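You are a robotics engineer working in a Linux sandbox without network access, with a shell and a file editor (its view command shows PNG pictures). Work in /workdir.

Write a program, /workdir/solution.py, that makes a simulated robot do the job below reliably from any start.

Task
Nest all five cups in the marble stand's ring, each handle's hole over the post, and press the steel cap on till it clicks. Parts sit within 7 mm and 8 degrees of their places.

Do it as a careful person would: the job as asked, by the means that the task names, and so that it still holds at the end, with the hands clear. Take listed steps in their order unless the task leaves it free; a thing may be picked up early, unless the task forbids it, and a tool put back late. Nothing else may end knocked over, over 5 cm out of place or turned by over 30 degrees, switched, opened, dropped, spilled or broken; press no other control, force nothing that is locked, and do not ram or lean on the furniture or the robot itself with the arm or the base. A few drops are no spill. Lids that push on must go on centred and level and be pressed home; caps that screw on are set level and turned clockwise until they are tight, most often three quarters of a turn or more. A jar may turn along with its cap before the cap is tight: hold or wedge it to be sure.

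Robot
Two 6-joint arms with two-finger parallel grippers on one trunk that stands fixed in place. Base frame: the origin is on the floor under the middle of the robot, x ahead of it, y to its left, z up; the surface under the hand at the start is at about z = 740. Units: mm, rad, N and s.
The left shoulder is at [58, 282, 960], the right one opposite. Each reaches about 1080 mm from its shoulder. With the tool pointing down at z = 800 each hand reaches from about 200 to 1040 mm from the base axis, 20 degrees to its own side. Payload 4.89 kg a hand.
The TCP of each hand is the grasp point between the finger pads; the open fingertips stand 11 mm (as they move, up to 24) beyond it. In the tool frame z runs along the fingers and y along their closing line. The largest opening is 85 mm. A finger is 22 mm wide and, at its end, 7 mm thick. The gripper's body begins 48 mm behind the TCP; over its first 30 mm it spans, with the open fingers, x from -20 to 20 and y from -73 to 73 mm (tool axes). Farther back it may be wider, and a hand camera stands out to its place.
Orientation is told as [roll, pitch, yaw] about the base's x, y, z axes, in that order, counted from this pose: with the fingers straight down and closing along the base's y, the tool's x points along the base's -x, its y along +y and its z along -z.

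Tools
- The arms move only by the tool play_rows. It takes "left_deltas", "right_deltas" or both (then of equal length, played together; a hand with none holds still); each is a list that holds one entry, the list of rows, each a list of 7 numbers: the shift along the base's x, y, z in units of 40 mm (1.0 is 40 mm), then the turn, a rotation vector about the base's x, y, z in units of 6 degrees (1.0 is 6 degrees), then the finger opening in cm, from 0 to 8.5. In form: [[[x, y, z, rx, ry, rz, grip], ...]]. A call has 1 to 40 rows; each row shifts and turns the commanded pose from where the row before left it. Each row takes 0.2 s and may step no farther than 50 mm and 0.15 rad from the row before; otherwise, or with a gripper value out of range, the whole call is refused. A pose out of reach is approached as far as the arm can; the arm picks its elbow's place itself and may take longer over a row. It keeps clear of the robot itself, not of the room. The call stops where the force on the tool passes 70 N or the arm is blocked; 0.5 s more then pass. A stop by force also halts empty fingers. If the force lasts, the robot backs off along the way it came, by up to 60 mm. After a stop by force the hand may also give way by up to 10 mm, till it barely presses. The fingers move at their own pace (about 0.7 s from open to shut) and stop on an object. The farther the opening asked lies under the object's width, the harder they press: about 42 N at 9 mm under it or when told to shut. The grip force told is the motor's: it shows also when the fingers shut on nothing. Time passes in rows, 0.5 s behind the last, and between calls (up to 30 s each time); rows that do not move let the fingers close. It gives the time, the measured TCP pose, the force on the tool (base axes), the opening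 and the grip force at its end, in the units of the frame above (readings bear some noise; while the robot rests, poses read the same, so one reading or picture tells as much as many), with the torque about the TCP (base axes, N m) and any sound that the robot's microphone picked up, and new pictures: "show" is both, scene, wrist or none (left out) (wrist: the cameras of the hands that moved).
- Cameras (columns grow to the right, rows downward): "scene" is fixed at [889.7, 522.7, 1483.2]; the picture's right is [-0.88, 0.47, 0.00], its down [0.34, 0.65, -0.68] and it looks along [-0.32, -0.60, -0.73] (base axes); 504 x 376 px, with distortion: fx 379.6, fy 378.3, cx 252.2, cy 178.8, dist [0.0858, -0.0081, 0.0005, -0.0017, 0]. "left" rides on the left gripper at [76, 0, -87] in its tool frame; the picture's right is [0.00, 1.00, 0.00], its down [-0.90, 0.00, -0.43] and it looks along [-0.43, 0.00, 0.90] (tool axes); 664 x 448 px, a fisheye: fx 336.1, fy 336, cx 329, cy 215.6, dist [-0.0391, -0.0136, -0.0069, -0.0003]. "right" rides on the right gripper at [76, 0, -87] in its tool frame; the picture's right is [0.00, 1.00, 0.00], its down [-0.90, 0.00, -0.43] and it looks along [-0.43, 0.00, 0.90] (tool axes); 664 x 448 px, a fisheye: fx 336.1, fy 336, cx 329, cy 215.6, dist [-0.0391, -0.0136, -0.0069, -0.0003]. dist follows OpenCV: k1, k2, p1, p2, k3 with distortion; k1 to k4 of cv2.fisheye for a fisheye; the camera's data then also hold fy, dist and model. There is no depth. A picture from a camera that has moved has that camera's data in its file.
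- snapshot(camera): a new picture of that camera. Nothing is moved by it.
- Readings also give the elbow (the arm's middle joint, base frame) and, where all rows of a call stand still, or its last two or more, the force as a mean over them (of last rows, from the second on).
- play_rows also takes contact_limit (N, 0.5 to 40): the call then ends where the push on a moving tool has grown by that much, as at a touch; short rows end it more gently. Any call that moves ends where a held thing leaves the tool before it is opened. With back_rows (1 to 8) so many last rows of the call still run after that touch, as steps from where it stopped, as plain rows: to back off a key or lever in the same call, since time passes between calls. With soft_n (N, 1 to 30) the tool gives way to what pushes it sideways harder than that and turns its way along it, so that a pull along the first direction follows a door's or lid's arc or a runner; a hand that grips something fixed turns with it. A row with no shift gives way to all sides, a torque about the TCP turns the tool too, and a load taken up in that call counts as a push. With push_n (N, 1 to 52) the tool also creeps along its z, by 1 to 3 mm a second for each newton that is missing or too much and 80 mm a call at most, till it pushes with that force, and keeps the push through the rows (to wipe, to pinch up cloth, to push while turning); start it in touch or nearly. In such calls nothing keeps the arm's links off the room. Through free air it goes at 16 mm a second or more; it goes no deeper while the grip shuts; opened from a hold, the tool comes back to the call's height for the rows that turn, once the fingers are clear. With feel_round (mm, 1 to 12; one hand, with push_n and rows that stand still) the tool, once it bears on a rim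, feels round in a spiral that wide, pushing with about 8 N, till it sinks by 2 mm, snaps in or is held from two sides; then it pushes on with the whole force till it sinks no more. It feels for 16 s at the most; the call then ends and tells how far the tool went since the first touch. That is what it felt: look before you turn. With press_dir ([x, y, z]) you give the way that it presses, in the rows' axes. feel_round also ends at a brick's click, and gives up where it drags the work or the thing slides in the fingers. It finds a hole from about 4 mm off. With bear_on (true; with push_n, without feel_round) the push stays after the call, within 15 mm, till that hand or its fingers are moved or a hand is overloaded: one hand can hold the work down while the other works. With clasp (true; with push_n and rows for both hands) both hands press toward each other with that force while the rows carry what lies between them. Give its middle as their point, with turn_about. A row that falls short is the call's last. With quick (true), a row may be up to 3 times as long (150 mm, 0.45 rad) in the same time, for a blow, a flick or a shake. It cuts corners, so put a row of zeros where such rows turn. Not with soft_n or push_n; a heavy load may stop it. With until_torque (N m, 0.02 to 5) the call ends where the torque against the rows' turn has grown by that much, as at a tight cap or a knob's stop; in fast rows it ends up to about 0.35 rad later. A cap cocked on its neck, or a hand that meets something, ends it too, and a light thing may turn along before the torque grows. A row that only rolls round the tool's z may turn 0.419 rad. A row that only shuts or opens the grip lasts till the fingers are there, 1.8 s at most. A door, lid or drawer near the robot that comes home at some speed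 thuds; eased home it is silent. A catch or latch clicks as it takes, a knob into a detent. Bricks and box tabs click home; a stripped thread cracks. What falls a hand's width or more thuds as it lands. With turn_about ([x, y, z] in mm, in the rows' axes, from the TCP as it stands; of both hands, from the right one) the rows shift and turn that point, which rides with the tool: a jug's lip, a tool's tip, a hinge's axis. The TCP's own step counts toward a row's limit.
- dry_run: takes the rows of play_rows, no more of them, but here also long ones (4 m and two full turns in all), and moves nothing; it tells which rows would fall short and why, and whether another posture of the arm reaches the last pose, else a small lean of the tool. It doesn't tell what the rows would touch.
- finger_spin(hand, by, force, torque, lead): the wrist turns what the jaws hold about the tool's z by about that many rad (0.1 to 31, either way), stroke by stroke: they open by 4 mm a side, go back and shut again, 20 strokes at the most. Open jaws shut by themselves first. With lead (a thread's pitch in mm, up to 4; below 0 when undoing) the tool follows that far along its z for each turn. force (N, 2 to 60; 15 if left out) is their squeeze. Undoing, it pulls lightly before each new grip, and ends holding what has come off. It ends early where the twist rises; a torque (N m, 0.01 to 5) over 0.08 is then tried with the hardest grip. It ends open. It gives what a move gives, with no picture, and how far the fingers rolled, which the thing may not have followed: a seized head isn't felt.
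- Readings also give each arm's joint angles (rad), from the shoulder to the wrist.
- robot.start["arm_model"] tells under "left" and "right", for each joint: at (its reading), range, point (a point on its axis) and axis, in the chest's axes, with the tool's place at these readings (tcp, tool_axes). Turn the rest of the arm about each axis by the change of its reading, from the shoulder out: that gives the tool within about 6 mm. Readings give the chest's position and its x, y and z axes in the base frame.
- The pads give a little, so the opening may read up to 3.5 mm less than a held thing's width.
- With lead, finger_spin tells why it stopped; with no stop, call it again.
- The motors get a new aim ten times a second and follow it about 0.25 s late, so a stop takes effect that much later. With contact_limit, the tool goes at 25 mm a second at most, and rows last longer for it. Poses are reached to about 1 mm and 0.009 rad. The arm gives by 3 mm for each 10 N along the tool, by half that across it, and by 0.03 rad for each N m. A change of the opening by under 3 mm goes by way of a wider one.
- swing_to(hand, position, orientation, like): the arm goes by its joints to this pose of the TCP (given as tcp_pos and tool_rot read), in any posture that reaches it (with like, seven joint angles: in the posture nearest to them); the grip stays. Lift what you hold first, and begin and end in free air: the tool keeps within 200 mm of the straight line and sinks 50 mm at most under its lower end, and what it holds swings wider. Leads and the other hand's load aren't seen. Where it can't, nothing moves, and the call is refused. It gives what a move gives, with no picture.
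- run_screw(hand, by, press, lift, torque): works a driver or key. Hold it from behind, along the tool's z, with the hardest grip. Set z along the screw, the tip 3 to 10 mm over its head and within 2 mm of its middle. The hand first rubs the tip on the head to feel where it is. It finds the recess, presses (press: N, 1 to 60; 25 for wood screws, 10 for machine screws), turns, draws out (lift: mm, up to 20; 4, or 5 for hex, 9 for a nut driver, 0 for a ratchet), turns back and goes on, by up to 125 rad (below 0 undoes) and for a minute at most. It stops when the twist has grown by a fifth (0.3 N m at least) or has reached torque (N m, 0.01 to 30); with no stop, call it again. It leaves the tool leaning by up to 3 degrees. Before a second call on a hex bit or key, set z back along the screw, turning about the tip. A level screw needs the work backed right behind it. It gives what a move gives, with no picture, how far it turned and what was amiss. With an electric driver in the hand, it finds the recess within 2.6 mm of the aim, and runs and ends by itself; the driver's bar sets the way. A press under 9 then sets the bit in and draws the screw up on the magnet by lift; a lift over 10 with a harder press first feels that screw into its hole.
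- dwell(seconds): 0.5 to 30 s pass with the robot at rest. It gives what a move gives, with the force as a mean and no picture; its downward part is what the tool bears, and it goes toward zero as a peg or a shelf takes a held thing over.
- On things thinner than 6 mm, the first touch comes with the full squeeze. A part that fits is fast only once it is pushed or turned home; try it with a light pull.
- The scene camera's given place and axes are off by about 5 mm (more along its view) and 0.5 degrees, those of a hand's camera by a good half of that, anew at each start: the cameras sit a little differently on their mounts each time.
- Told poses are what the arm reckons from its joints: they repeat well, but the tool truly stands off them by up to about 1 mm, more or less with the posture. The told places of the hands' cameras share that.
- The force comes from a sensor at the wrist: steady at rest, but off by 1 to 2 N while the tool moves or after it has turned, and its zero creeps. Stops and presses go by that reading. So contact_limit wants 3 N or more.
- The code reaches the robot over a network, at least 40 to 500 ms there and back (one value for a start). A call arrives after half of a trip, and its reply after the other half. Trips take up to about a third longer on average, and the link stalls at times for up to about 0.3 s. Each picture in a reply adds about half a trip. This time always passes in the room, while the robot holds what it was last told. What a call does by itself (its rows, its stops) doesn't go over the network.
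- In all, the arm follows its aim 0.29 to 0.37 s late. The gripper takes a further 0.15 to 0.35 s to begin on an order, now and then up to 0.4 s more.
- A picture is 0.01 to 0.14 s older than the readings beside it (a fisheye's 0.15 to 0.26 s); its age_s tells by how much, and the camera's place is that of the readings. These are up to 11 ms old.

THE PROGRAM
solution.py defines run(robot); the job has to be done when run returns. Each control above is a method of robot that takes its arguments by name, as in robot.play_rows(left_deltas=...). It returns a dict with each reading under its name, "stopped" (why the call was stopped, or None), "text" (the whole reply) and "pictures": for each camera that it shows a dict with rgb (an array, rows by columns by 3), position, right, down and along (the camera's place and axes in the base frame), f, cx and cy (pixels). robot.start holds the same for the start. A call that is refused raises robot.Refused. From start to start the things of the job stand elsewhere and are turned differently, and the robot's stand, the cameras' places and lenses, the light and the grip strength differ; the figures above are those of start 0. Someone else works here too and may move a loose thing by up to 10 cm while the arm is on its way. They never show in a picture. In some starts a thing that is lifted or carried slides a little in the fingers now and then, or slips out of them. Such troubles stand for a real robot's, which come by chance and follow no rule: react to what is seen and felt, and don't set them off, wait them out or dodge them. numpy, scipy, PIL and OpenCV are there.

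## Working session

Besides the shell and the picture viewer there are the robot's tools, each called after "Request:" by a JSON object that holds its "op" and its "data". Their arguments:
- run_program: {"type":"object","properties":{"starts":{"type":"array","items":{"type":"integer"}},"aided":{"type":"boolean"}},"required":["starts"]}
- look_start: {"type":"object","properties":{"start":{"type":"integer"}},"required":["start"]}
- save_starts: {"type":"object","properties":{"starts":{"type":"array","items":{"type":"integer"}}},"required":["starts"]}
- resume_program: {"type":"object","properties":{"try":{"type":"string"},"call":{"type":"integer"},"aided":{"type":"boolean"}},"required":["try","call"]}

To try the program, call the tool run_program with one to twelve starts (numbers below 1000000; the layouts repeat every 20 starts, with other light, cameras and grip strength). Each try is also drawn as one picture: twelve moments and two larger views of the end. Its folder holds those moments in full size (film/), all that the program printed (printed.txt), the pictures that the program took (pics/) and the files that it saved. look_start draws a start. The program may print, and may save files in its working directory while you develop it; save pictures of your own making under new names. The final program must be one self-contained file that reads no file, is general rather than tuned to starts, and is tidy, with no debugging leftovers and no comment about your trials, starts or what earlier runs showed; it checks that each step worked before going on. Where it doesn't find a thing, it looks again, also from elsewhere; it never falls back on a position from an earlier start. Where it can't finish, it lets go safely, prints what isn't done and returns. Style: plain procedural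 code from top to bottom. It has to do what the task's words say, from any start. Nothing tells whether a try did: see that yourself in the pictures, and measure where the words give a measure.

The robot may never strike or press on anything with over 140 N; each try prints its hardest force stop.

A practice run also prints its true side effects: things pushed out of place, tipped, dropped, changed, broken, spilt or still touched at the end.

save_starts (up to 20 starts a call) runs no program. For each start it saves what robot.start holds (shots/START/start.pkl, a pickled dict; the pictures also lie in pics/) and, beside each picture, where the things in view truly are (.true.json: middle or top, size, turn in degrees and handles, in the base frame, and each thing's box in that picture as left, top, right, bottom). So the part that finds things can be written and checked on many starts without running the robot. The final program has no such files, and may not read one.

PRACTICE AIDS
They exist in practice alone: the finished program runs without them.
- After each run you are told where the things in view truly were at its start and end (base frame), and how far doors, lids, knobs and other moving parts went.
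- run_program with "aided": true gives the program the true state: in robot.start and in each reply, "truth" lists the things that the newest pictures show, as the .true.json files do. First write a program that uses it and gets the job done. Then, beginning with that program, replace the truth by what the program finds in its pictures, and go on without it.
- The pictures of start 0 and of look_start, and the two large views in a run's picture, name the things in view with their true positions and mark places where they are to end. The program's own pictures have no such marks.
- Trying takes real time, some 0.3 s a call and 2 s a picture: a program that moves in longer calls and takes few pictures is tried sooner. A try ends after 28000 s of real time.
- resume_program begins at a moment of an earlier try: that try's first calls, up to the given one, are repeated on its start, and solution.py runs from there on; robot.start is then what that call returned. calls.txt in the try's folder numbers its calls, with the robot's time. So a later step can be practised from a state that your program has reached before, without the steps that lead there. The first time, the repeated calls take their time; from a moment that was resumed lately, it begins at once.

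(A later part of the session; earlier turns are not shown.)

```bash
cd /workdir && cat src/c_vision.py src/d_find.py
```

```text
# ---------------------------------------------------------------- pictures

SIGHT = 520.0  # a camera is trusted up to this distance
HUES = {"blue": 2.05, "purple": 1.03, "pink": 0.36}


def camera_pose(picture):
    T = np.eye(4)
    T[:3, :3] = Rotation.from_matrix(np.c_[picture["right"], picture["down"], picture["along"]]).as_matrix()
    T[:3, 3] = picture["position"]
    return T


def project(lens, q):
    """Pixels of points that are given in a fisheye camera's frame."""
    r = np.hypot(q[..., 0], q[..., 1]) + 1e-6
    t = np.minimum(np.arctan2(r, q[..., 2]), 1.3)
    k, t2 = [float(v) for v in lens["dist"]], t * t
    d = t * (1 + t2 * (k[0] + t2 * (k[1] + t2 * (k[2] + t2 * k[3])))) / r
    return np.stack([q[..., 0] * d * lens["f"] + lens["cx"], q[..., 1] * d * lens["fy"] + lens["cy"]], -1)


def sample(image, pixels, how=cv2.INTER_LINEAR):
    return cv2.remap(image, pixels.astype(np.float32), None, how)


def blur(image, sigma):
    return cv2.GaussianBlur(image, (0, 0), sigma)


def gripper_mask(lens, mount, opening):
    """Where in its picture a hand's camera sees the room, and not the gripper or the lens's rim."""
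    v, u = np.indices(lens["rgb"].shape[:2])
    mask = (np.hypot(u - lens["cx"], v - lens["cy"]) < 340).astype(np.uint8)
    if opening is not None:
        y, z = opening / 2, tip_reach(opening)
        parts = [[(11, y, z), (11, y + 7, z), (7, y + 13, z - 13), (11, y, z - 38), (11, y + 14, z - 38)],
                 [(20, y + 2, z - 37), (20, y + 26, z - 42), (20, y + 33, z - 55), (20, 75, -80), (20, 6, -80)],
                 [(11, 0, -47), (11, 15, -47), (30, 25, -66), (38, 25, -80), (38, 0, -80)]]
        for part in parts:
            for side in (1, -1):
                corners = np.vstack([np.array(part) * [x, side, 1] for x in (1, -1)])
                hull = cv2.convexHull(project(lens, carry(inv(mount), corners)).round().astype(np.int32))
                cv2.fillConvexPoly(mask, hull, 0)
    return cv2.erode(mask, np.ones((5, 5)), borderValue=0).astype(np.float32)


def tones(rgb):
    """Redness, blueness and brightness, on a logarithmic scale."""
    r, g, b = np.moveaxis(np.log(rgb + np.float32(10)), -1, 0)
    return np.stack([r - g, b - g, (r + g + b) / 3], -1)


def grey_of(pictures):
    """The tones that grey has in a camera, judged from the wooden table top."""
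    t = np.vstack([tones(p["rgb"][:250:3, 60:-60:3]).reshape(-1, 3) for p in pictures])
    warm = t[:, 0] - t[:, 1]
    wood = t[(warm > np.percentile(warm, 60)) & (t[:, 2] > np.percentile(t[:, 2], 30))]
    return (np.median(wood, 0) + [-0.16, 0.31, 0]).astype(np.float32)


def ramp(x, zero, one):
    return np.clip((x - zero) / (one - zero), 0, 1)


def outline(name, view):
    """The convex outline of a located part in a view."""
    pixels = project(view["lens"], carry(inv(view["eye"]) @ now.place[name], SHAPES[name]["edges"][:, 0]))
    return cv2.convexHull(pixels.astype(np.int32))


def colour_map(view, name):
    """How well each pixel has the colour of the named part, from 0 to 1."""
    red, blue, bright = np.moveaxis(view["tones"], -1, 0)
    strength = np.hypot(red, blue)
    if name in HUES:
        return ramp(strength, 0.1, 0.22) * ramp(abs(wrap(np.arctan2(blue, red) - HUES[name])), 0.5, 0.3)
    if name == "cap":  # steel mirrors its surroundings, so a knot of edges stands in for its colour; marble hides one
        busy, mm = norm(view["grain"], axis=2), view["lens"]["f"] / (view["eye"][2, 3] - TABLE + 30)
        marble = cv2.fillConvexPoly(0 * busy, outline("stand", view), 0.7) if "stand" in now.place else 0
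        return np.maximum(ramp(blur(busy, 7 * mm) - blur(busy, 22 * mm), -0.02, 0.13), marble)
    if name == "black":
        return ramp(strength, 0.4, 0.25) * ramp(bright, -0.3, -0.7)
    return ramp(strength, 0.26, 0.14) * (ramp(bright, -0.5, -0.2) if name == "stand" else ramp(bright, -1.3, -0.8))


def make_view(picture, eye, mount, opening, grey=0):
    """A picture with its camera's pose, and the maps that shapes are matched against."""
    rgb = blur(picture["rgb"].astype(np.float32), 0.6)
    gx, gy = cv2.Scharr(rgb, -1, 1, 0) / 32, cv2.Scharr(rgb, -1, 0, 1) / 32
    faint = (1.5 + 0.03 * blur(rgb.mean(2), 3)) ** 2
    xx, xy, yy = ((a * b).sum(2) for a, b in ((gx, gx), (gx, gy), (gy, gy)))
    grain = np.dstack([xx - yy, 2 * xy]) / (xx + yy + 2 * faint)[..., None]
    return dict(lens=picture, eye=eye, tones=tones(rgb) - grey, gx=gx, gy=gy, faint=faint, grain=grain,
                open=gripper_mask(picture, mount, opening))


def edge_marks(view, pixels, normals, reach):
    """Offsets and strengths (0 to 1) of the picture's edges along the normals through the pixels."""
    steps = np.arange(-reach, reach + 0.1, 0.5)
    at = pixels[:, None] + steps[:, None] * normals[:, None]
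    gx, gy = (sample(view[g], at, cv2.INTER_CUBIC) for g in ("gx", "gy"))
    nx, ny = normals[:, None, :1], normals[:, None, 1:]
    across, along = ((gx * nx + gy * ny) ** 2).sum(2), ((gx * ny - gy * nx) ** 2).sum(2)
    before, here, after = across[:, :-2], across[:, 1:-1], across[:, 2:]
    peak = (here > before) & (here >= after)
    offsets = steps[1:-1] + peak * 0.25 * (before - after) / np.minimum(before - 2 * here + after, -1e-6)
    return offsets, peak * (across / (across + 6 * along + sample(view["faint"], at) + 0.1))[:, 1:-1]


def groups(shape, points):
    """Body and handle count as two groups of edges, and a match has to meet both."""
    handle = points[..., 0] > (shape["split"] or -np.inf)
    return np.stack([handle, ~handle if shape["split"] else handle])


def edge_rows(shape, T, view, others, pivot, reach):
    """For the edges that the view shows: how their pixels move with the pose, and the marks near them."""
    to_camera = inv(view["eye"]) @ T
    points, tangents, shows = (v[0] for v in contour(shape, inv(to_camera)[None, :3, 3]))
    pixel = lambda p: project(view["lens"], carry(to_camera, p))
    shows &= (sample(view["open"], pixel(points)[None])[0] > 0.99) & ~covered(others, carry(T, points), view)
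    if shows.sum() < 8:
        return None
    points, tangents = points[shows], tangents[shows]
    pixels = pixel(points)
    normals = unit(pixel(points + 0.1 * tangents) - pixels)[:, ::-1] * [1, -1]
    push = np.stack([((pixel(points + 0.1 * axis) - pixels) * normals).sum(1) * 10 for axis in (X, Y, Z)], 1)
    return (np.c_[push, np.cross(points - pivot, push)], *edge_marks(view, pixels, normals, reach), points, pixels, normals)


def fit(shape, guess, views, slack, blurs=(4, 2.5, 1.5, 1, 0.7), others=(), pivot=(0, 0, 0), start=None):
    """The share of the shape's edges that can be laid on the pictures' edges near the guess, and the pose for it.

    slack tells how far the guess may be off along and about the shape's axes, turning about the pivot."""
    slack, about = np.array(slack, float), pose(pivot)
    T, score = guess if start is None else start, 0.0
    for sigma in blurs:
        rows = [r for r in (edge_rows(shape, T, v, others, pivot, 2 + np.ceil(2.5 * sigma)) for v in views) if r]
        if not rows:
            return 0.0, T
        J, offsets, strengths, points = (np.concatenate([r[k] for r in rows]) for k in range(4))
        off = inv(guess @ about) @ T @ about
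        J, step = J * slack, np.zeros(6)
        for _ in range(4):
            weights = strengths * np.exp(-0.5 * ((offsets - (J @ step)[:, None]) / sigma) ** 2)
            total = weights.sum(1)
            trusted = J.T * (total / (total + 0.2) / (1 + sigma) ** 2)
            aim = (weights * offsets).sum(1) / (total + 1e-9)
            step = np.linalg.solve(trusted @ J + np.eye(6), trusted @ aim - np.r_[off[:3, 3], rotvec(off)] / slack)
        T = T @ about @ pose(*(step * slack).reshape(2, 3)) @ inv(about)
        member = groups(shape, points)
        score = np.sqrt(np.prod(member @ weights.max(1) / (member.sum(1) + 3)))
    return score, T


def rate(shape, poses, views, tolerance, colour=None, stride=3):
    """A quick measure, for many poses at once, of how well the shape matches the views within tolerance (mm)."""
    (met, count), (painted, spots) = np.zeros((2, 2, len(poses))), np.zeros((2, len(poses)))
    for view in views:
        M = (inv(view["eye"]) @ poses).astype(np.float32)
        middles = M[:, :3, :3] @ shape["middle"] + M[:, :3, 3]
        far = norm(middles, axis=1)
        near = np.flatnonzero((far < SIGHT) & (middles[:, 2] > 0.5 * far))
        if not len(near):
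            continue
        sigma = tolerance * view["lens"]["f"] / np.median(far[near])
        maps = np.dstack([blur(view["grain"], sigma) * np.hypot(1, 0.9 * sigma), view["open"]])
        paint = colour and colour_map(view, colour)
        for part in np.array_split(near, len(near) // 500 + 1):
            turn, place, weight = M[part, :3, :3].transpose(0, 2, 1), M[part, None, :3, 3], (300 / far[part]) ** 2
            points, tangents, shows = contour(shape, -(place @ M[part, :3, :3])[:, 0], stride)
            q = points @ turn + place
            pixels = project(view["lens"], q)
            tx, ty = np.moveaxis(project(view["lens"], q + tangents @ turn) - pixels, -1, 0)
            a, b, clear = np.moveaxis(sample(maps, pixels), -1, 0)
            agree = (a * (ty * ty - tx * tx) - 2 * b * tx * ty) / (tx * tx + ty * ty + 1e-9)
            member = groups(shape, points) & shows
            met[:, part] += weight * (member * (np.minimum(agree, 1) * clear)).sum(2)
            count[:, part] += weight * (member * (0.2 + 0.8 * clear)).sum(2)
            if colour:
                pixels = project(view["lens"], shape["skin"] @ turn + place)
                clear = sample(view["open"], pixels)
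                painted[part] += weight * (sample(paint, pixels) * clear).sum(1)
                spots[part] += weight * clear.sum(1)
    return np.sqrt(np.maximum(met / (count + 1), 0.01).prod(0)) * (painted / (spots + 0.1) if colour else 1)


def shifts(*spans):
    """All combinations of shifts along x, y, z and turns about x, y, z, as poses."""
    grid = np.stack(np.meshgrid(*spans, *[[0]] * (6 - len(spans)), indexing="ij"), -1).reshape(-1, 6)
    poses = np.tile(np.eye(4), (len(grid), 1, 1))
    poses[:, :3, 3], poses[:, :3, :3] = grid[:, :3], Rotation.from_rotvec(grid[:, 3:]).as_matrix()
    return poses


def calibrate(pictures):
    """The camera's true pose in the tool's frame, from where its pictures show the open fingers."""
    shape, steps = gripper_shape(), np.arange(-11, 11.5)
    given = camera_pose(dict(right=Y, down=(-0.9028, 0, -0.43), along=(-0.43, 0, 0.9028), position=(76.2, 0, -86.7)))
    views, tried = [make_view(picture, given, given, None) for picture in pictures], shifts(steps, steps, steps)
    _, T = fit(shape, pose(), views, (3, 3, 3, 0.005, 0.005, 0.005), (3, 2, 1.5, 1, 0.7, 0.7), pivot=given[:3, 3],
               start=tried[np.argmax(rate(shape, tried, views, 0.7))])
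    return inv(T) @ given


# ---------------------------------------------------------------- finding things

def resting(name, T, level=TABLE + 2):
    """The pose moved up or down till the part's lowest point is at that level."""
    return pose((level - carry(T, SHAPES[name]["edges"][:, 0])[:, 2].min()) * Z) @ T


def lies(name):
    """The ways that a part can lie on the table, with its middle over the origin."""
    turns = [pose()]
    if name == "cap":
        turns += [pose(turn=lean * Y) for lean in (1.35, np.pi / 2, np.pi)]
    elif name in CUPS:
        droop = pose(turn=np.arcsin((CUPS[name] - 10) / HOLE_X) * Y)
        turns += [pose(turn=np.arctan2(43, 96 - CUPS[name]) * Y), droop @ pose(turn=np.pi / 2 * X),
                  droop @ pose(turn=-np.pi / 2 * X), pose(turn=np.pi * X)]
    return [resting(name, T @ pose(-SHAPES[name]["middle"])) for T in turns]


def middle(name, T):
    return carry(T, SHAPES[name]["middle"])


def apart(name, A, B):
    """How far (mm) a part's points lie from each other in two poses; the cap is the same all round."""
    points = np.array([(0, 0, 0), (0, 0, -CAP_HEIGHT)] if name == "cap" else [(0, 0, 0), (0, 0, -40), (HOLE_X, 0, 0)])
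    return norm(points @ (A - B)[..., :3, :3].swapaxes(-1, -2) + (A - B)[..., None, :3, 3], axis=-1).max(-1)


def best_few(name, poses, scores, count, gap):
    """The best poses that lie farther than gap from each other."""
    poses, kept = poses[np.argsort(-scores)[:100 * count]], []
    while len(poses) and len(kept) < count:
        kept.append(poses[0].copy())
        poses = poses[apart(name, poses, poses[0]) > gap]
    return np.array(kept)


def jiggle(name, poses, count, size):
    """Poses scattered round each of the poses by about size (mm)."""
    steps = np.random.default_rng(0).normal(size=(count, 6)) * size * (np.arange(count) > 0)[:, None]
    steps *= {"stand": (1, 1, 0, 0, 0, 0.015), "cap": (1, 1, 0.5, 0.04, 0.04, 0.05)}.get(name, (1, 1, 0.5, 0.02, 0.02, 0.02))
    moved = np.repeat(poses[:, None], count, 1)
    moved[..., :3, :3] = Rotation.from_rotvec(steps[:, 3:]).as_matrix() @ moved[..., :3, :3]
    moved[..., :3, 3] += steps[:, :3] + (poses[:, None] - moved)[..., :3, :3] @ SHAPES[name]["middle"]
    return moved


def likely_places(name, views, box, others, spacing, levels):
    """Places in the box (x from, x to, y from, y to), at levels over the table or slab, that show the part's colour."""
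    xs, ys = np.arange(max(box[0], NEAR_EDGE), box[1], spacing), np.arange(*box[2:], spacing)
    places = np.stack(np.meshgrid(xs, ys, TABLE + levels), -1).reshape(len(ys), -1, 3)
    if name != "stand" and "stand" in now.place:
        off = carry(inv(now.place["stand"]), places) - SHAPES["stand"]["middle"]
        places[..., 2] += SLAB_THICK * (abs(off[..., :2]) < (85, 56)).all(-1)
    total = count = 0
    for view in views:
        q = carry(inv(view["eye"]), places)
        paint = colour_map(view, name)
        if name in ("white", "stand"):
            paint = paint * ramp(blur(norm(view["grain"], axis=2), 6), 0.08, 0.2)
        pixels = project(view["lens"], q)
        weight = sample(view["open"], pixels) * (norm(q, axis=2) < SIGHT) * ~covered(others, places, view)
        total, count = total + weight * sample(blur(paint, 2), pixels), count + weight
    return places[total / (count + 0.01) > 0.4]


def painted(name, T, views, others):
    """How well a part at that pose has its colour in the views, from 0 to 1."""
    skin, right, spots = SHAPES[name]["skin"], 0, 0
    for view in views:
        q = carry(inv(view["eye"]) @ T, skin)
        pixels = project(view["lens"], q)[None]
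        clear = sample(view["open"], pixels) * ~covered(others, carry(T, skin), view)
        right, spots = right + (clear * sample(colour_map(view, name), pixels)).sum(), spots + clear.sum()
    return ramp(right / (spots + 1), 0.1, 0.7)


def shiny(T, views):
    """How much a cap at that pose gleams, from 0 to 1; on plain ground, where edges seldom match by chance, up to 2."""
    marks, radii = [], np.r_[1:11, 19:31:1.5]
    for view in views:
        q = carry(inv(view["eye"]), middle("cap", T))
        across = unit(np.cross(q, Y))
        pixels = project(view["lens"], q + radii[:, None, None] * (circle(1, 0.13) @ [across, unit(np.cross(q, across))]))
        clear = sample(view["open"], pixels) > 0.99
        within, beside = clear & (radii < HEAD_R)[:, None], clear & (radii > HEAD_R)[:, None]
        if norm(q) < SIGHT and within.mean() > 0.45 and beside.mean() > 0.13:
            bright, busy = sample(view["tones"], pixels)[..., 2], norm(sample(view["grain"], pixels), axis=2)
            marks.append((bright[within].max() - np.percentile(bright[beside], 80), busy[beside].mean()))
    gleam, busy = np.mean(marks, 0) if marks else (0, 1)
    return (0.6 + 0.4 * ramp(gleam, 0.05, 0.28)) * (2 - ramp(busy, 0.15, 0.45)) * ramp(len(marks), -1, 2)


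def hollow(T, views):
    """How plainly a cap that stands on its head at that pose shows its dark bore in a bright underside, from 0 to 1."""
    contrasts, rings = [], np.array([np.c_[r * circle(1, 1), np.full(12, -CAP_HEIGHT)] for r in (1.5, 6)])
    for view in views:
        to_camera = inv(view["eye"]) @ T
        pixels = project(view["lens"], carry(to_camera, rings))
        if unit(to_camera[:3, 3]) @ to_camera[:3, 2] > 0.4 and sample(view["open"], pixels).min() > 0.99:
            bore, face = sample(view["tones"], pixels)[..., 2]
            contrasts.append(ramp(face.min() - bore.mean(), 0.1, 0.5))
    return sum(contrasts) / (len(contrasts) + 0.5)


def steely(T, views, others):
    """How much it looks like the cap at that pose, in the views where nothing hides it."""
    views = [view for view in views if not covered(others, carry(T, [-8 * Z, -16 * Z]), view).any()]
    return max(shiny(T, views), 2 * hollow(T, views) if tilt(T) > 2.8 else 0)


def judge(name, guess, views, others=()):
    """Fit the part from a guess; gives its score and pose."""
    shape, slack = SHAPES[name], (5, 5, 5, 0.15, 0.15, 0.15)
    if name == "stand":
        slack = (8, 8, 2, 0.01, 0.01, 0.1)
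    elif name == "cap" and tilt(guess) < 0.4:
        guess, slack = pose(middle(name, guess) - shape["middle"]), (5, 5, 4, 0.03, 0.03, 0.03)
    views = [view for view in views if norm(view["eye"][:3, 3] - guess[:3, 3]) < SIGHT]
    score, T = fit(shape, guess, views, slack, others=others, pivot=shape["middle"])
    return score * (steely(T, views, others) if name == "cap" else painted(name, T, views, others)), T


def placed(turns, places):
    """Each of the poses shifted by each of the places."""
    poses = np.tile(turns, (len(places), 1, 1))
    poses[:, :3, 3] += np.repeat(places, len(turns), 0)
    return poses


def search(name, views, box, others=(), tumbled=False):
    """Scores and poses of the best matches of a part in the box, the best first.

    The part is taken to lie on the table or slab; a tumbled cup may lie any way up, on top of something."""
    shape, (size, stride) = SHAPES[name], (2.0, 2) if name == "cap" else (4.0, 6)
    places = likely_places(name, views, box, others, 2.2 * size, np.arange(15, 90 if tumbled else 16, 2.2 * size))
    if not len(places):
        return []
    if tumbled:
        turns = [spin @ pose(turn=lean * Y) @ pose(-shape["middle"])
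                 for lean in np.linspace(0, np.pi, 9) for spin in spins(1 + int(15 * np.sin(lean)))]
        poses = placed(turns, places[now.chance.permutation(len(places))[:4000]])
        poses = poses[np.argsort(-rate(without_handle(shape), poses, views, size, name, stride))[:1000]]
        poses = (poses[:, None] @ spins(30)).reshape(-1, 4, 4)
    else:
        turns = [spin @ T for T in lies(name) for spin in spins(36 if name != "cap" else 1 if abs(T[2, 2]) > 0.9 else 12)]
        poses = placed(turns, places - (TABLE + 15) * Z)
    poses = best_few(name, poses, rate(shape, poses, views, size, name, stride), 200 if name == "cap" else 60, 3 * size)
    for scale, count in ((0.7, 40), (0.4, 20), (0.25, 12)):
        tried = jiggle(name, poses, 80, scale * size * 1.2)
        scores = rate(shape, tried.reshape(-1, 4, 4), views, max(0.8, scale * size), name, 2).reshape(len(poses), -1)
        poses = tried[np.arange(len(poses)), scores.argmax(1)]
        poses = best_few(name, poses, scores.max(1) * [steely(T, views, others) if name == "cap" else 1 for T in poses], count, 3 * size)
    return sorted((judge(name, T, views, others) for T in poses), key=lambda found: -found[0])
```

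```bash
cd /workdir && cat src/e_motion.py src/f_plan.py
```

```text
# ---------------------------------------------------------------- moving and looking

HAND_DOWN = pose(turn=np.pi * Y)
FULL_STRETCH, FULL_ROLL, FULL_OPEN = 806.0, 2.92, 85.0
HOVER, LIFT = 70.0, 60.0  # the straight stretches before a grasp and above a seat
CORNER, CELL, MAP_SIZE = np.array([150.0, -800.0]), 4.0, (250, 400)  # maps of the table


class Setback(Exception):
    """A step did not go as planned."""


def tool_pose(hand):
    turn = Rotation.from_euler("xyz", now.reply[hand + "_tool_rot"]).as_rotvec()
    return pose(now.reply[hand + "_tcp_pos"], turn) @ HAND_DOWN


def width(hand):
    return now.reply[hand + "_gripper_width"]


def arm(hand, T):
    """For tool poses: the arm's stretch, its last joint's roll, its level direction, and the forearm's end."""
    shoulder = np.array([60, 420 * SIDE[hand], 960])
    wrist = T[..., :3, 3] - 242 * T[..., :3, 2] - shoulder
    aside = np.arcsin(np.minimum(1, 134 / norm(wrist[..., :2], axis=-1)))
    swing = np.arctan2(wrist[..., 1], wrist[..., 0]) + SIDE[hand] * aside
    out = np.stack([np.cos(swing), np.sin(swing), 0 * swing], -1)
    link = unit(np.cross(T[..., :3, 2], np.cross(Z, out)))
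    end = wrist - 100 * link
    roll = np.arctan2(-(T[..., :3, 1] * link).sum(-1), -(T[..., :3, 0] * link).sum(-1))
    return np.hypot((end * out).sum(-1), end[..., 2]), roll, out, end + shoulder


def attitude(hand, T):
    """The tool's yaw, counted on the way that the wrist can turn, and its lean after that yaw."""
    lean = unit(np.cross(-Z, T[:3, 2])) * (np.pi - tilt(T))
    _, roll, out, _ = arm(hand, T)
    about = np.arctan2(out[1], out[0]) + roll
    yaw = about + wrap(heading(pose(turn=-lean) @ T @ HAND_DOWN) - about)
    return np.r_[yaw, carry(pose(turn=-yaw * Z), lean)]


def hand_points(opening, closed=None):
    """Points round the gripper and its camera, in the tool's frame; all but the fingers' leave some room."""
    y, z = opening / 2, tip_reach(opening if closed is None else closed)
    both = [(11, y, z), (11, y + 7, z), (11, y + 13, z - 15), (25, y + 20, z - 35), (25, y + 38, z - 45),
            (25, 70, -75), (28, 20, -40), (40, 40, -150), (70, 20, -242), (20, 70, -242)]
    half = both + [(-x, y, z) for x, y, z in both] + [(60, 20, -74), (82, 20, -74), (104, 20, -78), (104, 20, -120),
                                                      (-62, 22, -76), (-62, 22, -125)]
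    return np.vstack([half, np.array(half) * [1, -1, 1]])


def cells(points):
    at = np.clip((points[..., :2] - CORNER) / CELL, 0, np.subtract(MAP_SIZE, 1)).astype(int)
    return at[..., 0], at[..., 1]


def height_map(*without):
    """How high things reach over each cell of the table, leaving out the named parts."""
    heights = now.clutter.copy()
    for name, T in now.place.items():
        if name not in without:
            points = carry(T, SHAPES[name]["edges"][:, 0])
            np.maximum.at(heights, cells(points), points[:, 2])
    return cv2.dilate(heights, np.ones((5, 5)))


def play(hand, poses, step=45.0, **options):
    """Move the tool straight through the poses, by step mm a row; gives the reason if it stops early."""
    rows, at = [], tool_pose(hand)
    for T in poses:
        shift, turn = T[:3, 3] - at[:3, 3], rotvec(T @ inv(at))
        count = int(max(norm(shift), 330 * norm(turn)) / step) + 1
        rows += [np.r_[shift / count / 40, turn / count / np.radians(6), now.grip[hand] / 10].round(5).tolist()] * count
        at = T
    for first in range(0, len(rows), 40):
        now.reply = now.robot.play_rows(**{hand + "_deltas": [rows[first:first + 40]]}, **options)
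        listen()
        if now.reply["stopped"]:
            break
    if now.load and (width(hand) < now.load.width / 2 or lost()):
        now.place[now.load.name] = resting(now.load.name, tool_pose(hand) @ now.load.pose)
        now.load = None
        raise Setback("it slipped out of the fingers")
    return now.reply["stopped"]


def listen():
    """Keep track of whether the cap has clicked home or popped off again."""
    for line in now.reply["text"].splitlines():
        if line.startswith("heard"):
            now.clicked = "pop" not in line and (now.clicked or "snap" in line or "click" in line)


def lost():
    return "left the tool" in (now.reply["stopped"] or "")


def move(hand, poses, step=45.0):
    """Play a move that has to run to its end; a late word of an earlier slip does not count."""
    if play(hand, poses, step) and (not lost() or play(hand, poses, step)):
        raise Setback(now.reply["stopped"])


def settle(hand, T):
    """Move a short way to a pose, and correct what the joints' friction leaves over."""
    for _ in range(4):
        move(hand, [T, T], 15)
        if norm(tool_pose(hand)[:2, 3] - T[:2, 3]) < 0.5:
            break


def set_grip(hand, opening):
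    if opening != now.grip[hand]:
        now.grip[hand] = opening
        play(hand, [tool_pose(hand)] * 4)


def parking(hand):
    return pose((300, 620 * SIDE[hand], 1060)) @ HAND_DOWN


def travel(hand, target, opening=None):
    """Rise, cross above everything and come down to the target; the other hand makes room first."""
    if hand != now.hand:
        travel(now.hand, parking(now.hand), FULL_OPEN)
        now.hand = hand
    start, points, pivot = tool_pose(hand), hand_points(max(width(hand), opening or 0), 0), np.zeros(3)
    if now.load:
        points = np.vstack([points, carry(now.load.pose, SHAPES[now.load.name]["edges"][::5, 0])])
        pivot = middle(now.load.name, now.load.pose)
    a, b = (np.r_[attitude(hand, T), carry(T, pivot)] for T in (start, target))
    way = np.array([pose(v[4:], v[0] * Z) @ pose(turn=v[1:4]) @ HAND_DOWN @ pose(-pivot)
                    for v in np.linspace(a, b, int(max(norm(b[4:] - a[4:]) / 28, norm(b[:4] - a[:4]) / 0.08)) + 2)])
    swept = carry(way, points)
    ground = height_map(now.load and now.load.name)[cells(swept)]
    clear = np.maximum(ground + 12, TABLE + (70 if now.load else 112))
    way[:, 2, 3] = np.maximum(way[:, 2, 3], (way[:, 2, 3] + (clear - swept[..., 2]).max(1)).max())
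    front = swept[..., 0].max(1)
    way[:, 0, 3] -= np.maximum(0, front - max(now.wall, front[0], front[-1]))
    for _ in range(3):
        stretch, _, out, _ = arm(hand, way)
        way[:, :3, 3] -= np.maximum(0, stretch - FULL_STRETCH)[:, None] * out
    move(hand, [way[0], way[0]], 30)
    if opening is not None:
        now.grip[hand] = opening
    move(hand, [*(way[1:] if now.load else way[len(way) % 2::2]), way[-1], way[-1], target, target], 32 if now.load else 49)
    off = inv(target) @ tool_pose(hand)
    if norm(off[:3, 3]) > 8 or norm(rotvec(off)) > 0.08:
        raise Setback("the arm did not get there")


def shoot(hand):
    """A picture of the hand's camera at rest, with the tool's pose and the opening."""
    play(hand, [tool_pose(hand)], show="wrist")
    return now.reply["pictures"][hand], tool_pose(hand), width(hand)


def develop(hand, picture, tool, opening):
    return make_view(picture, tool @ now.mount[hand], now.mount[hand], opening, now.grey[hand])


def look(hand):
    return develop(hand, *shoot(hand))


# ---------------------------------------------------------------- planning

RELAY = 4.0  # the effort of laying a part down and taking it anew


def effort(hand, poses, points, heights, floor=TABLE, spare=0):
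    """How hard tool poses are to take and to leave: near 0 if easy, infinite if impossible."""
    stretch, roll, _, forearm = arm(hand, poses)
    stretch = np.maximum(stretch, arm(hand, pose(LIFT * Z) @ poses)[0])
    across, lean = -SIDE[hand] * poses[..., 1, 3], np.pi - tilt(poses)
    able = (stretch < FULL_STRETCH + spare) & (abs(roll) < FULL_ROLL + spare / 100) & (across < 300) & (lean < 1)
    able &= (forearm[..., 2] > TABLE + 165) & (poses[..., 0, 3] - 242 * poses[..., 0, 2] > 260) & (stretch > 210)
    able &= norm(forearm[..., :2] - (60, -350 * SIDE[hand]), axis=-1) > 290
    cost = 2.5 * lean ** 2 + 2 * ramp(stretch, 750, FULL_STRETCH) + ramp(abs(roll), 2.6, FULL_ROLL) + 2 * ramp(across, 0, 300)
    swept = carry(poses[able], np.vstack([points, points - HOVER * Z]))
    sunk = heights[cells(swept)] + 3 - swept[..., 2]
    low = swept[..., 2] - floor
    cost[able] += (6 * ramp(sunk.max(1), 0, 6) + 0.1 * (sunk > 0).sum(1) + np.where(low.min(1) < 1, np.inf, 0)
                   + 2 * ramp(low[:, :len(points)][:, points[:, 2] < -30].min(1), 20, 0)
                   + np.maximum(0, swept[..., 0].max(1) - now.wall) / 6)
    return np.where(able, cost, np.inf)


def grasp_family(name, point, turns, size, opening, depth, cost, seats=False, aside=0.0):
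    """Tool poses in a part's frame that pinch it at a point, that deep in the fingers, and touch it nowhere else."""
    pitches = np.radians(np.arange(-180, 180, 7.5))
    poses = np.array([turn @ pose(point, pitch * Y) @ HAND_DOWN @ pose((aside, 0, depth - tip_reach(size)))
                      for turn in turns for pitch in pitches])
    x, y, z = np.moveaxis(carry(inv(poses), SHAPES[name]["edges"][:, 0]), -1, 0)
    finger = (abs(x) < 11.5) & (z < tip_reach(size)) & (abs(y) > size / 2 + (4 if size < 10 else 2)) & (abs(y) < opening / 2 + 14)
    palm = z < -44 - 0.6 * np.maximum(0, abs(x) - 22)
    poses = poses[~(finger | palm).any(1)]
    seats = seats & (np.pi - tilt(poses) < (0.4 if name == "cap" else 0.53)) & (poses[:, 1, 1] > 0.99)
    return SimpleNamespace(poses=poses, size=size, opening=opening, cost=cost, seats=seats)


def grasp_families(name):
    """All the ways to hold a part. Only some of them serve to put it on the stand."""
    if name == "cap":
        return [grasp_family(name, (0, 0, z), spins(2), 2 * r, 45, depth, cost + abs(aside) / 5, cost == 0, aside)
                for z, r, depth, cost in ((-6, HEAD_R, 10, 0), (-6, HEAD_R, 6.5, 1), (-19, NECK_R, 6.5, 1), (-21, NECK_R, 4.5, 2))
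                for aside in (0, -5, 5)]
    r = CUPS[name]
    depth = 2 if misfit(name, now.place[name])[0] < 4 else 8.5  # on the post, the next handle lies close below
    families = [grasp_family(name, (0, 0, 0), pose(PINCH) @ spins(2), HANDLE_WIDE, 36, depth, 0, True)]
    if 2 * r < FULL_OPEN - 4:
        families.append(grasp_family(name, (0, 0, -27), spins(24), 2 * r, min(FULL_OPEN, 2 * r + 20), min(11, r - 11), 1.5 if r < 35 else 4))
    if r > 30:
        turns = [turn @ pose((0, r - WALL / 2, -6)) @ flip for turn in spins(24) for flip in spins(2)]
        families.append(grasp_family(name, (0, 0, 0), turns, WALL, 28, 9, 2))
    return families


def free_places(name, lying):
    """Poses of a part, lying in those ways with any heading, at the clearest spots on the table, and their costs."""
    heights = height_map(name)
    room = CELL * cv2.distanceTransform((heights == 0).astype(np.uint8), cv2.DIST_L2, 5)
    spots = shifts(np.arange(420, 780, 20), np.arange(-240, 250, 20))
    at = cells(spots[:, :3, 3])
    cost = 4 * ramp(room[at], 130, 40) + 3 * ramp(now.pattern[at], 0.08, 0.2) + norm(spots[:, :2, 3] - (580, 0), axis=1) / 200
    spots = best_few("cap", spots, -cost, 4, 90)
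    poses = np.concatenate([spots[:, None] @ spins(12) @ way for way in lying]).reshape(-1, 4, 4)
    at = cells(carry(poses, SHAPES[name]["middle"][None])[:, 0])
    blocked = heights[cells(carry(poses, SHAPES[name]["edges"][:, 0]))].any(1)
    cost = 2 * ramp(room[at], 130, 40) + 3 * ramp(now.pattern[at], 0.08, 0.2) + 20 * blocked
    return poses, cost + now.chance.uniform(0, 0.5, len(poses))


def seat(name):
    """Where a part belongs."""
    if name == "cap":
        return now.place["stand"] @ pose((HOLE_X, 0, CAP_SEAT))
    return now.place["stand"] @ pose((CUP_HEIGHT + FLOOR * list(CUPS).index(name)) * Z)


def misfit(name, T):
    """How far a cup's hole or the cap is beside the post, how far its middle is beside its seat, and how far above."""
    off = inv(seat(name)) @ T
    if name == "cap":
        return norm(carry(off, -CAP_HEIGHT * Z)[:2]), norm(off[:2, 3]), off[2, 3]
    hole = carry(off, HOLE_X * X)
    return norm(hole[:2] - (HOLE_X, 0)), norm(off[:2, 3]), max(hole[2], off[2, 3])


def seating_effort(name, hand, grasps, points):
    """For each grasp: the effort of seating the part with it, and the part's best pose for that."""
    seats = seat(name) @ (spins(24) if name == "cap" else spins(1))
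    tools = seats[:, None] @ grasps
    cost = effort(hand, tools, points, height_map("stand", name, *now.seated))
    if name == "cap":
        cost += 3 * ramp(tools[..., :3, 0] @ now.place["stand"][:3, 0], -0.3, 0.5)
    return cost.min(0), seats[cost.argmin(0)]


def plan(name):
    """The easiest way to take a part to the stand, if need be by laying it down in handier ways first."""
    T, heights, holds = now.place[name], height_map(name), []
    floor = carry(T, SHAPES[name]["edges"][:, 0])[:, 2].min() - 0.5
    alike = T @ (pose(turn=np.arctan2(T[2, 1], T[2, 0]) * Z) @ spins(24) if name == "cap" else spins(1))
    for hand in SIDE:
        for hold in grasp_families(name):
            hold.hand, hold.points = hand, hand_points(hold.opening, hold.size)
            taking = effort(hand, alike[:, None] @ hold.poses, hold.points, heights, floor) + hold.cost
            hold.taking, hold.at = taking.min(0), alike[taking.argmin(0)]
            hold.onward, hold.targets = np.full(len(hold.poses), np.inf), hold.poses.copy()
            if hold.seats.any():
                hold.onward[hold.seats], hold.targets[hold.seats] = seating_effort(name, hand, hold.poses[hold.seats], hold.points)
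            holds.append(hold)
    easiest = lambda hold: (hold.taking + hold.onward).min()
    ways = lies(name)
    for lying in (ways[:1], [way for way in ways if 1 < tilt(way) < 2], [resting(name, pose(-middle(name, T)) @ T)]):
        if min(map(easiest, holds)) < RELAY:
            break
        spots, cost = free_places(name, lying)
        there = lambda hold, floor: effort(hold.hand, spots[:, None] @ hold.poses, hold.points, heights, floor)
        cost += RELAY + np.min([(there(hold, TABLE + 2) + hold.cost + hold.onward).min(1) for hold in holds], 0)
        for hold in holds:
            total = there(hold, TABLE - 2) + cost[:, None]
            better = total.min(0) < hold.onward
            hold.onward[better], hold.targets[better], hold.seats[better] = total.min(0)[better], spots[total.argmin(0)][better], False
    hold = min(holds, key=easiest)
    if easiest(hold) == np.inf:
        raise Setback("there is no way to take it")
    k = np.argmin(hold.taking + hold.onward)
    return SimpleNamespace(hand=hold.hand, size=hold.size, opening=hold.opening, grasp=hold.poses[k], at=hold.at[k],
                           target=hold.targets[k], seats=hold.seats[k], cost=easiest(hold))
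```

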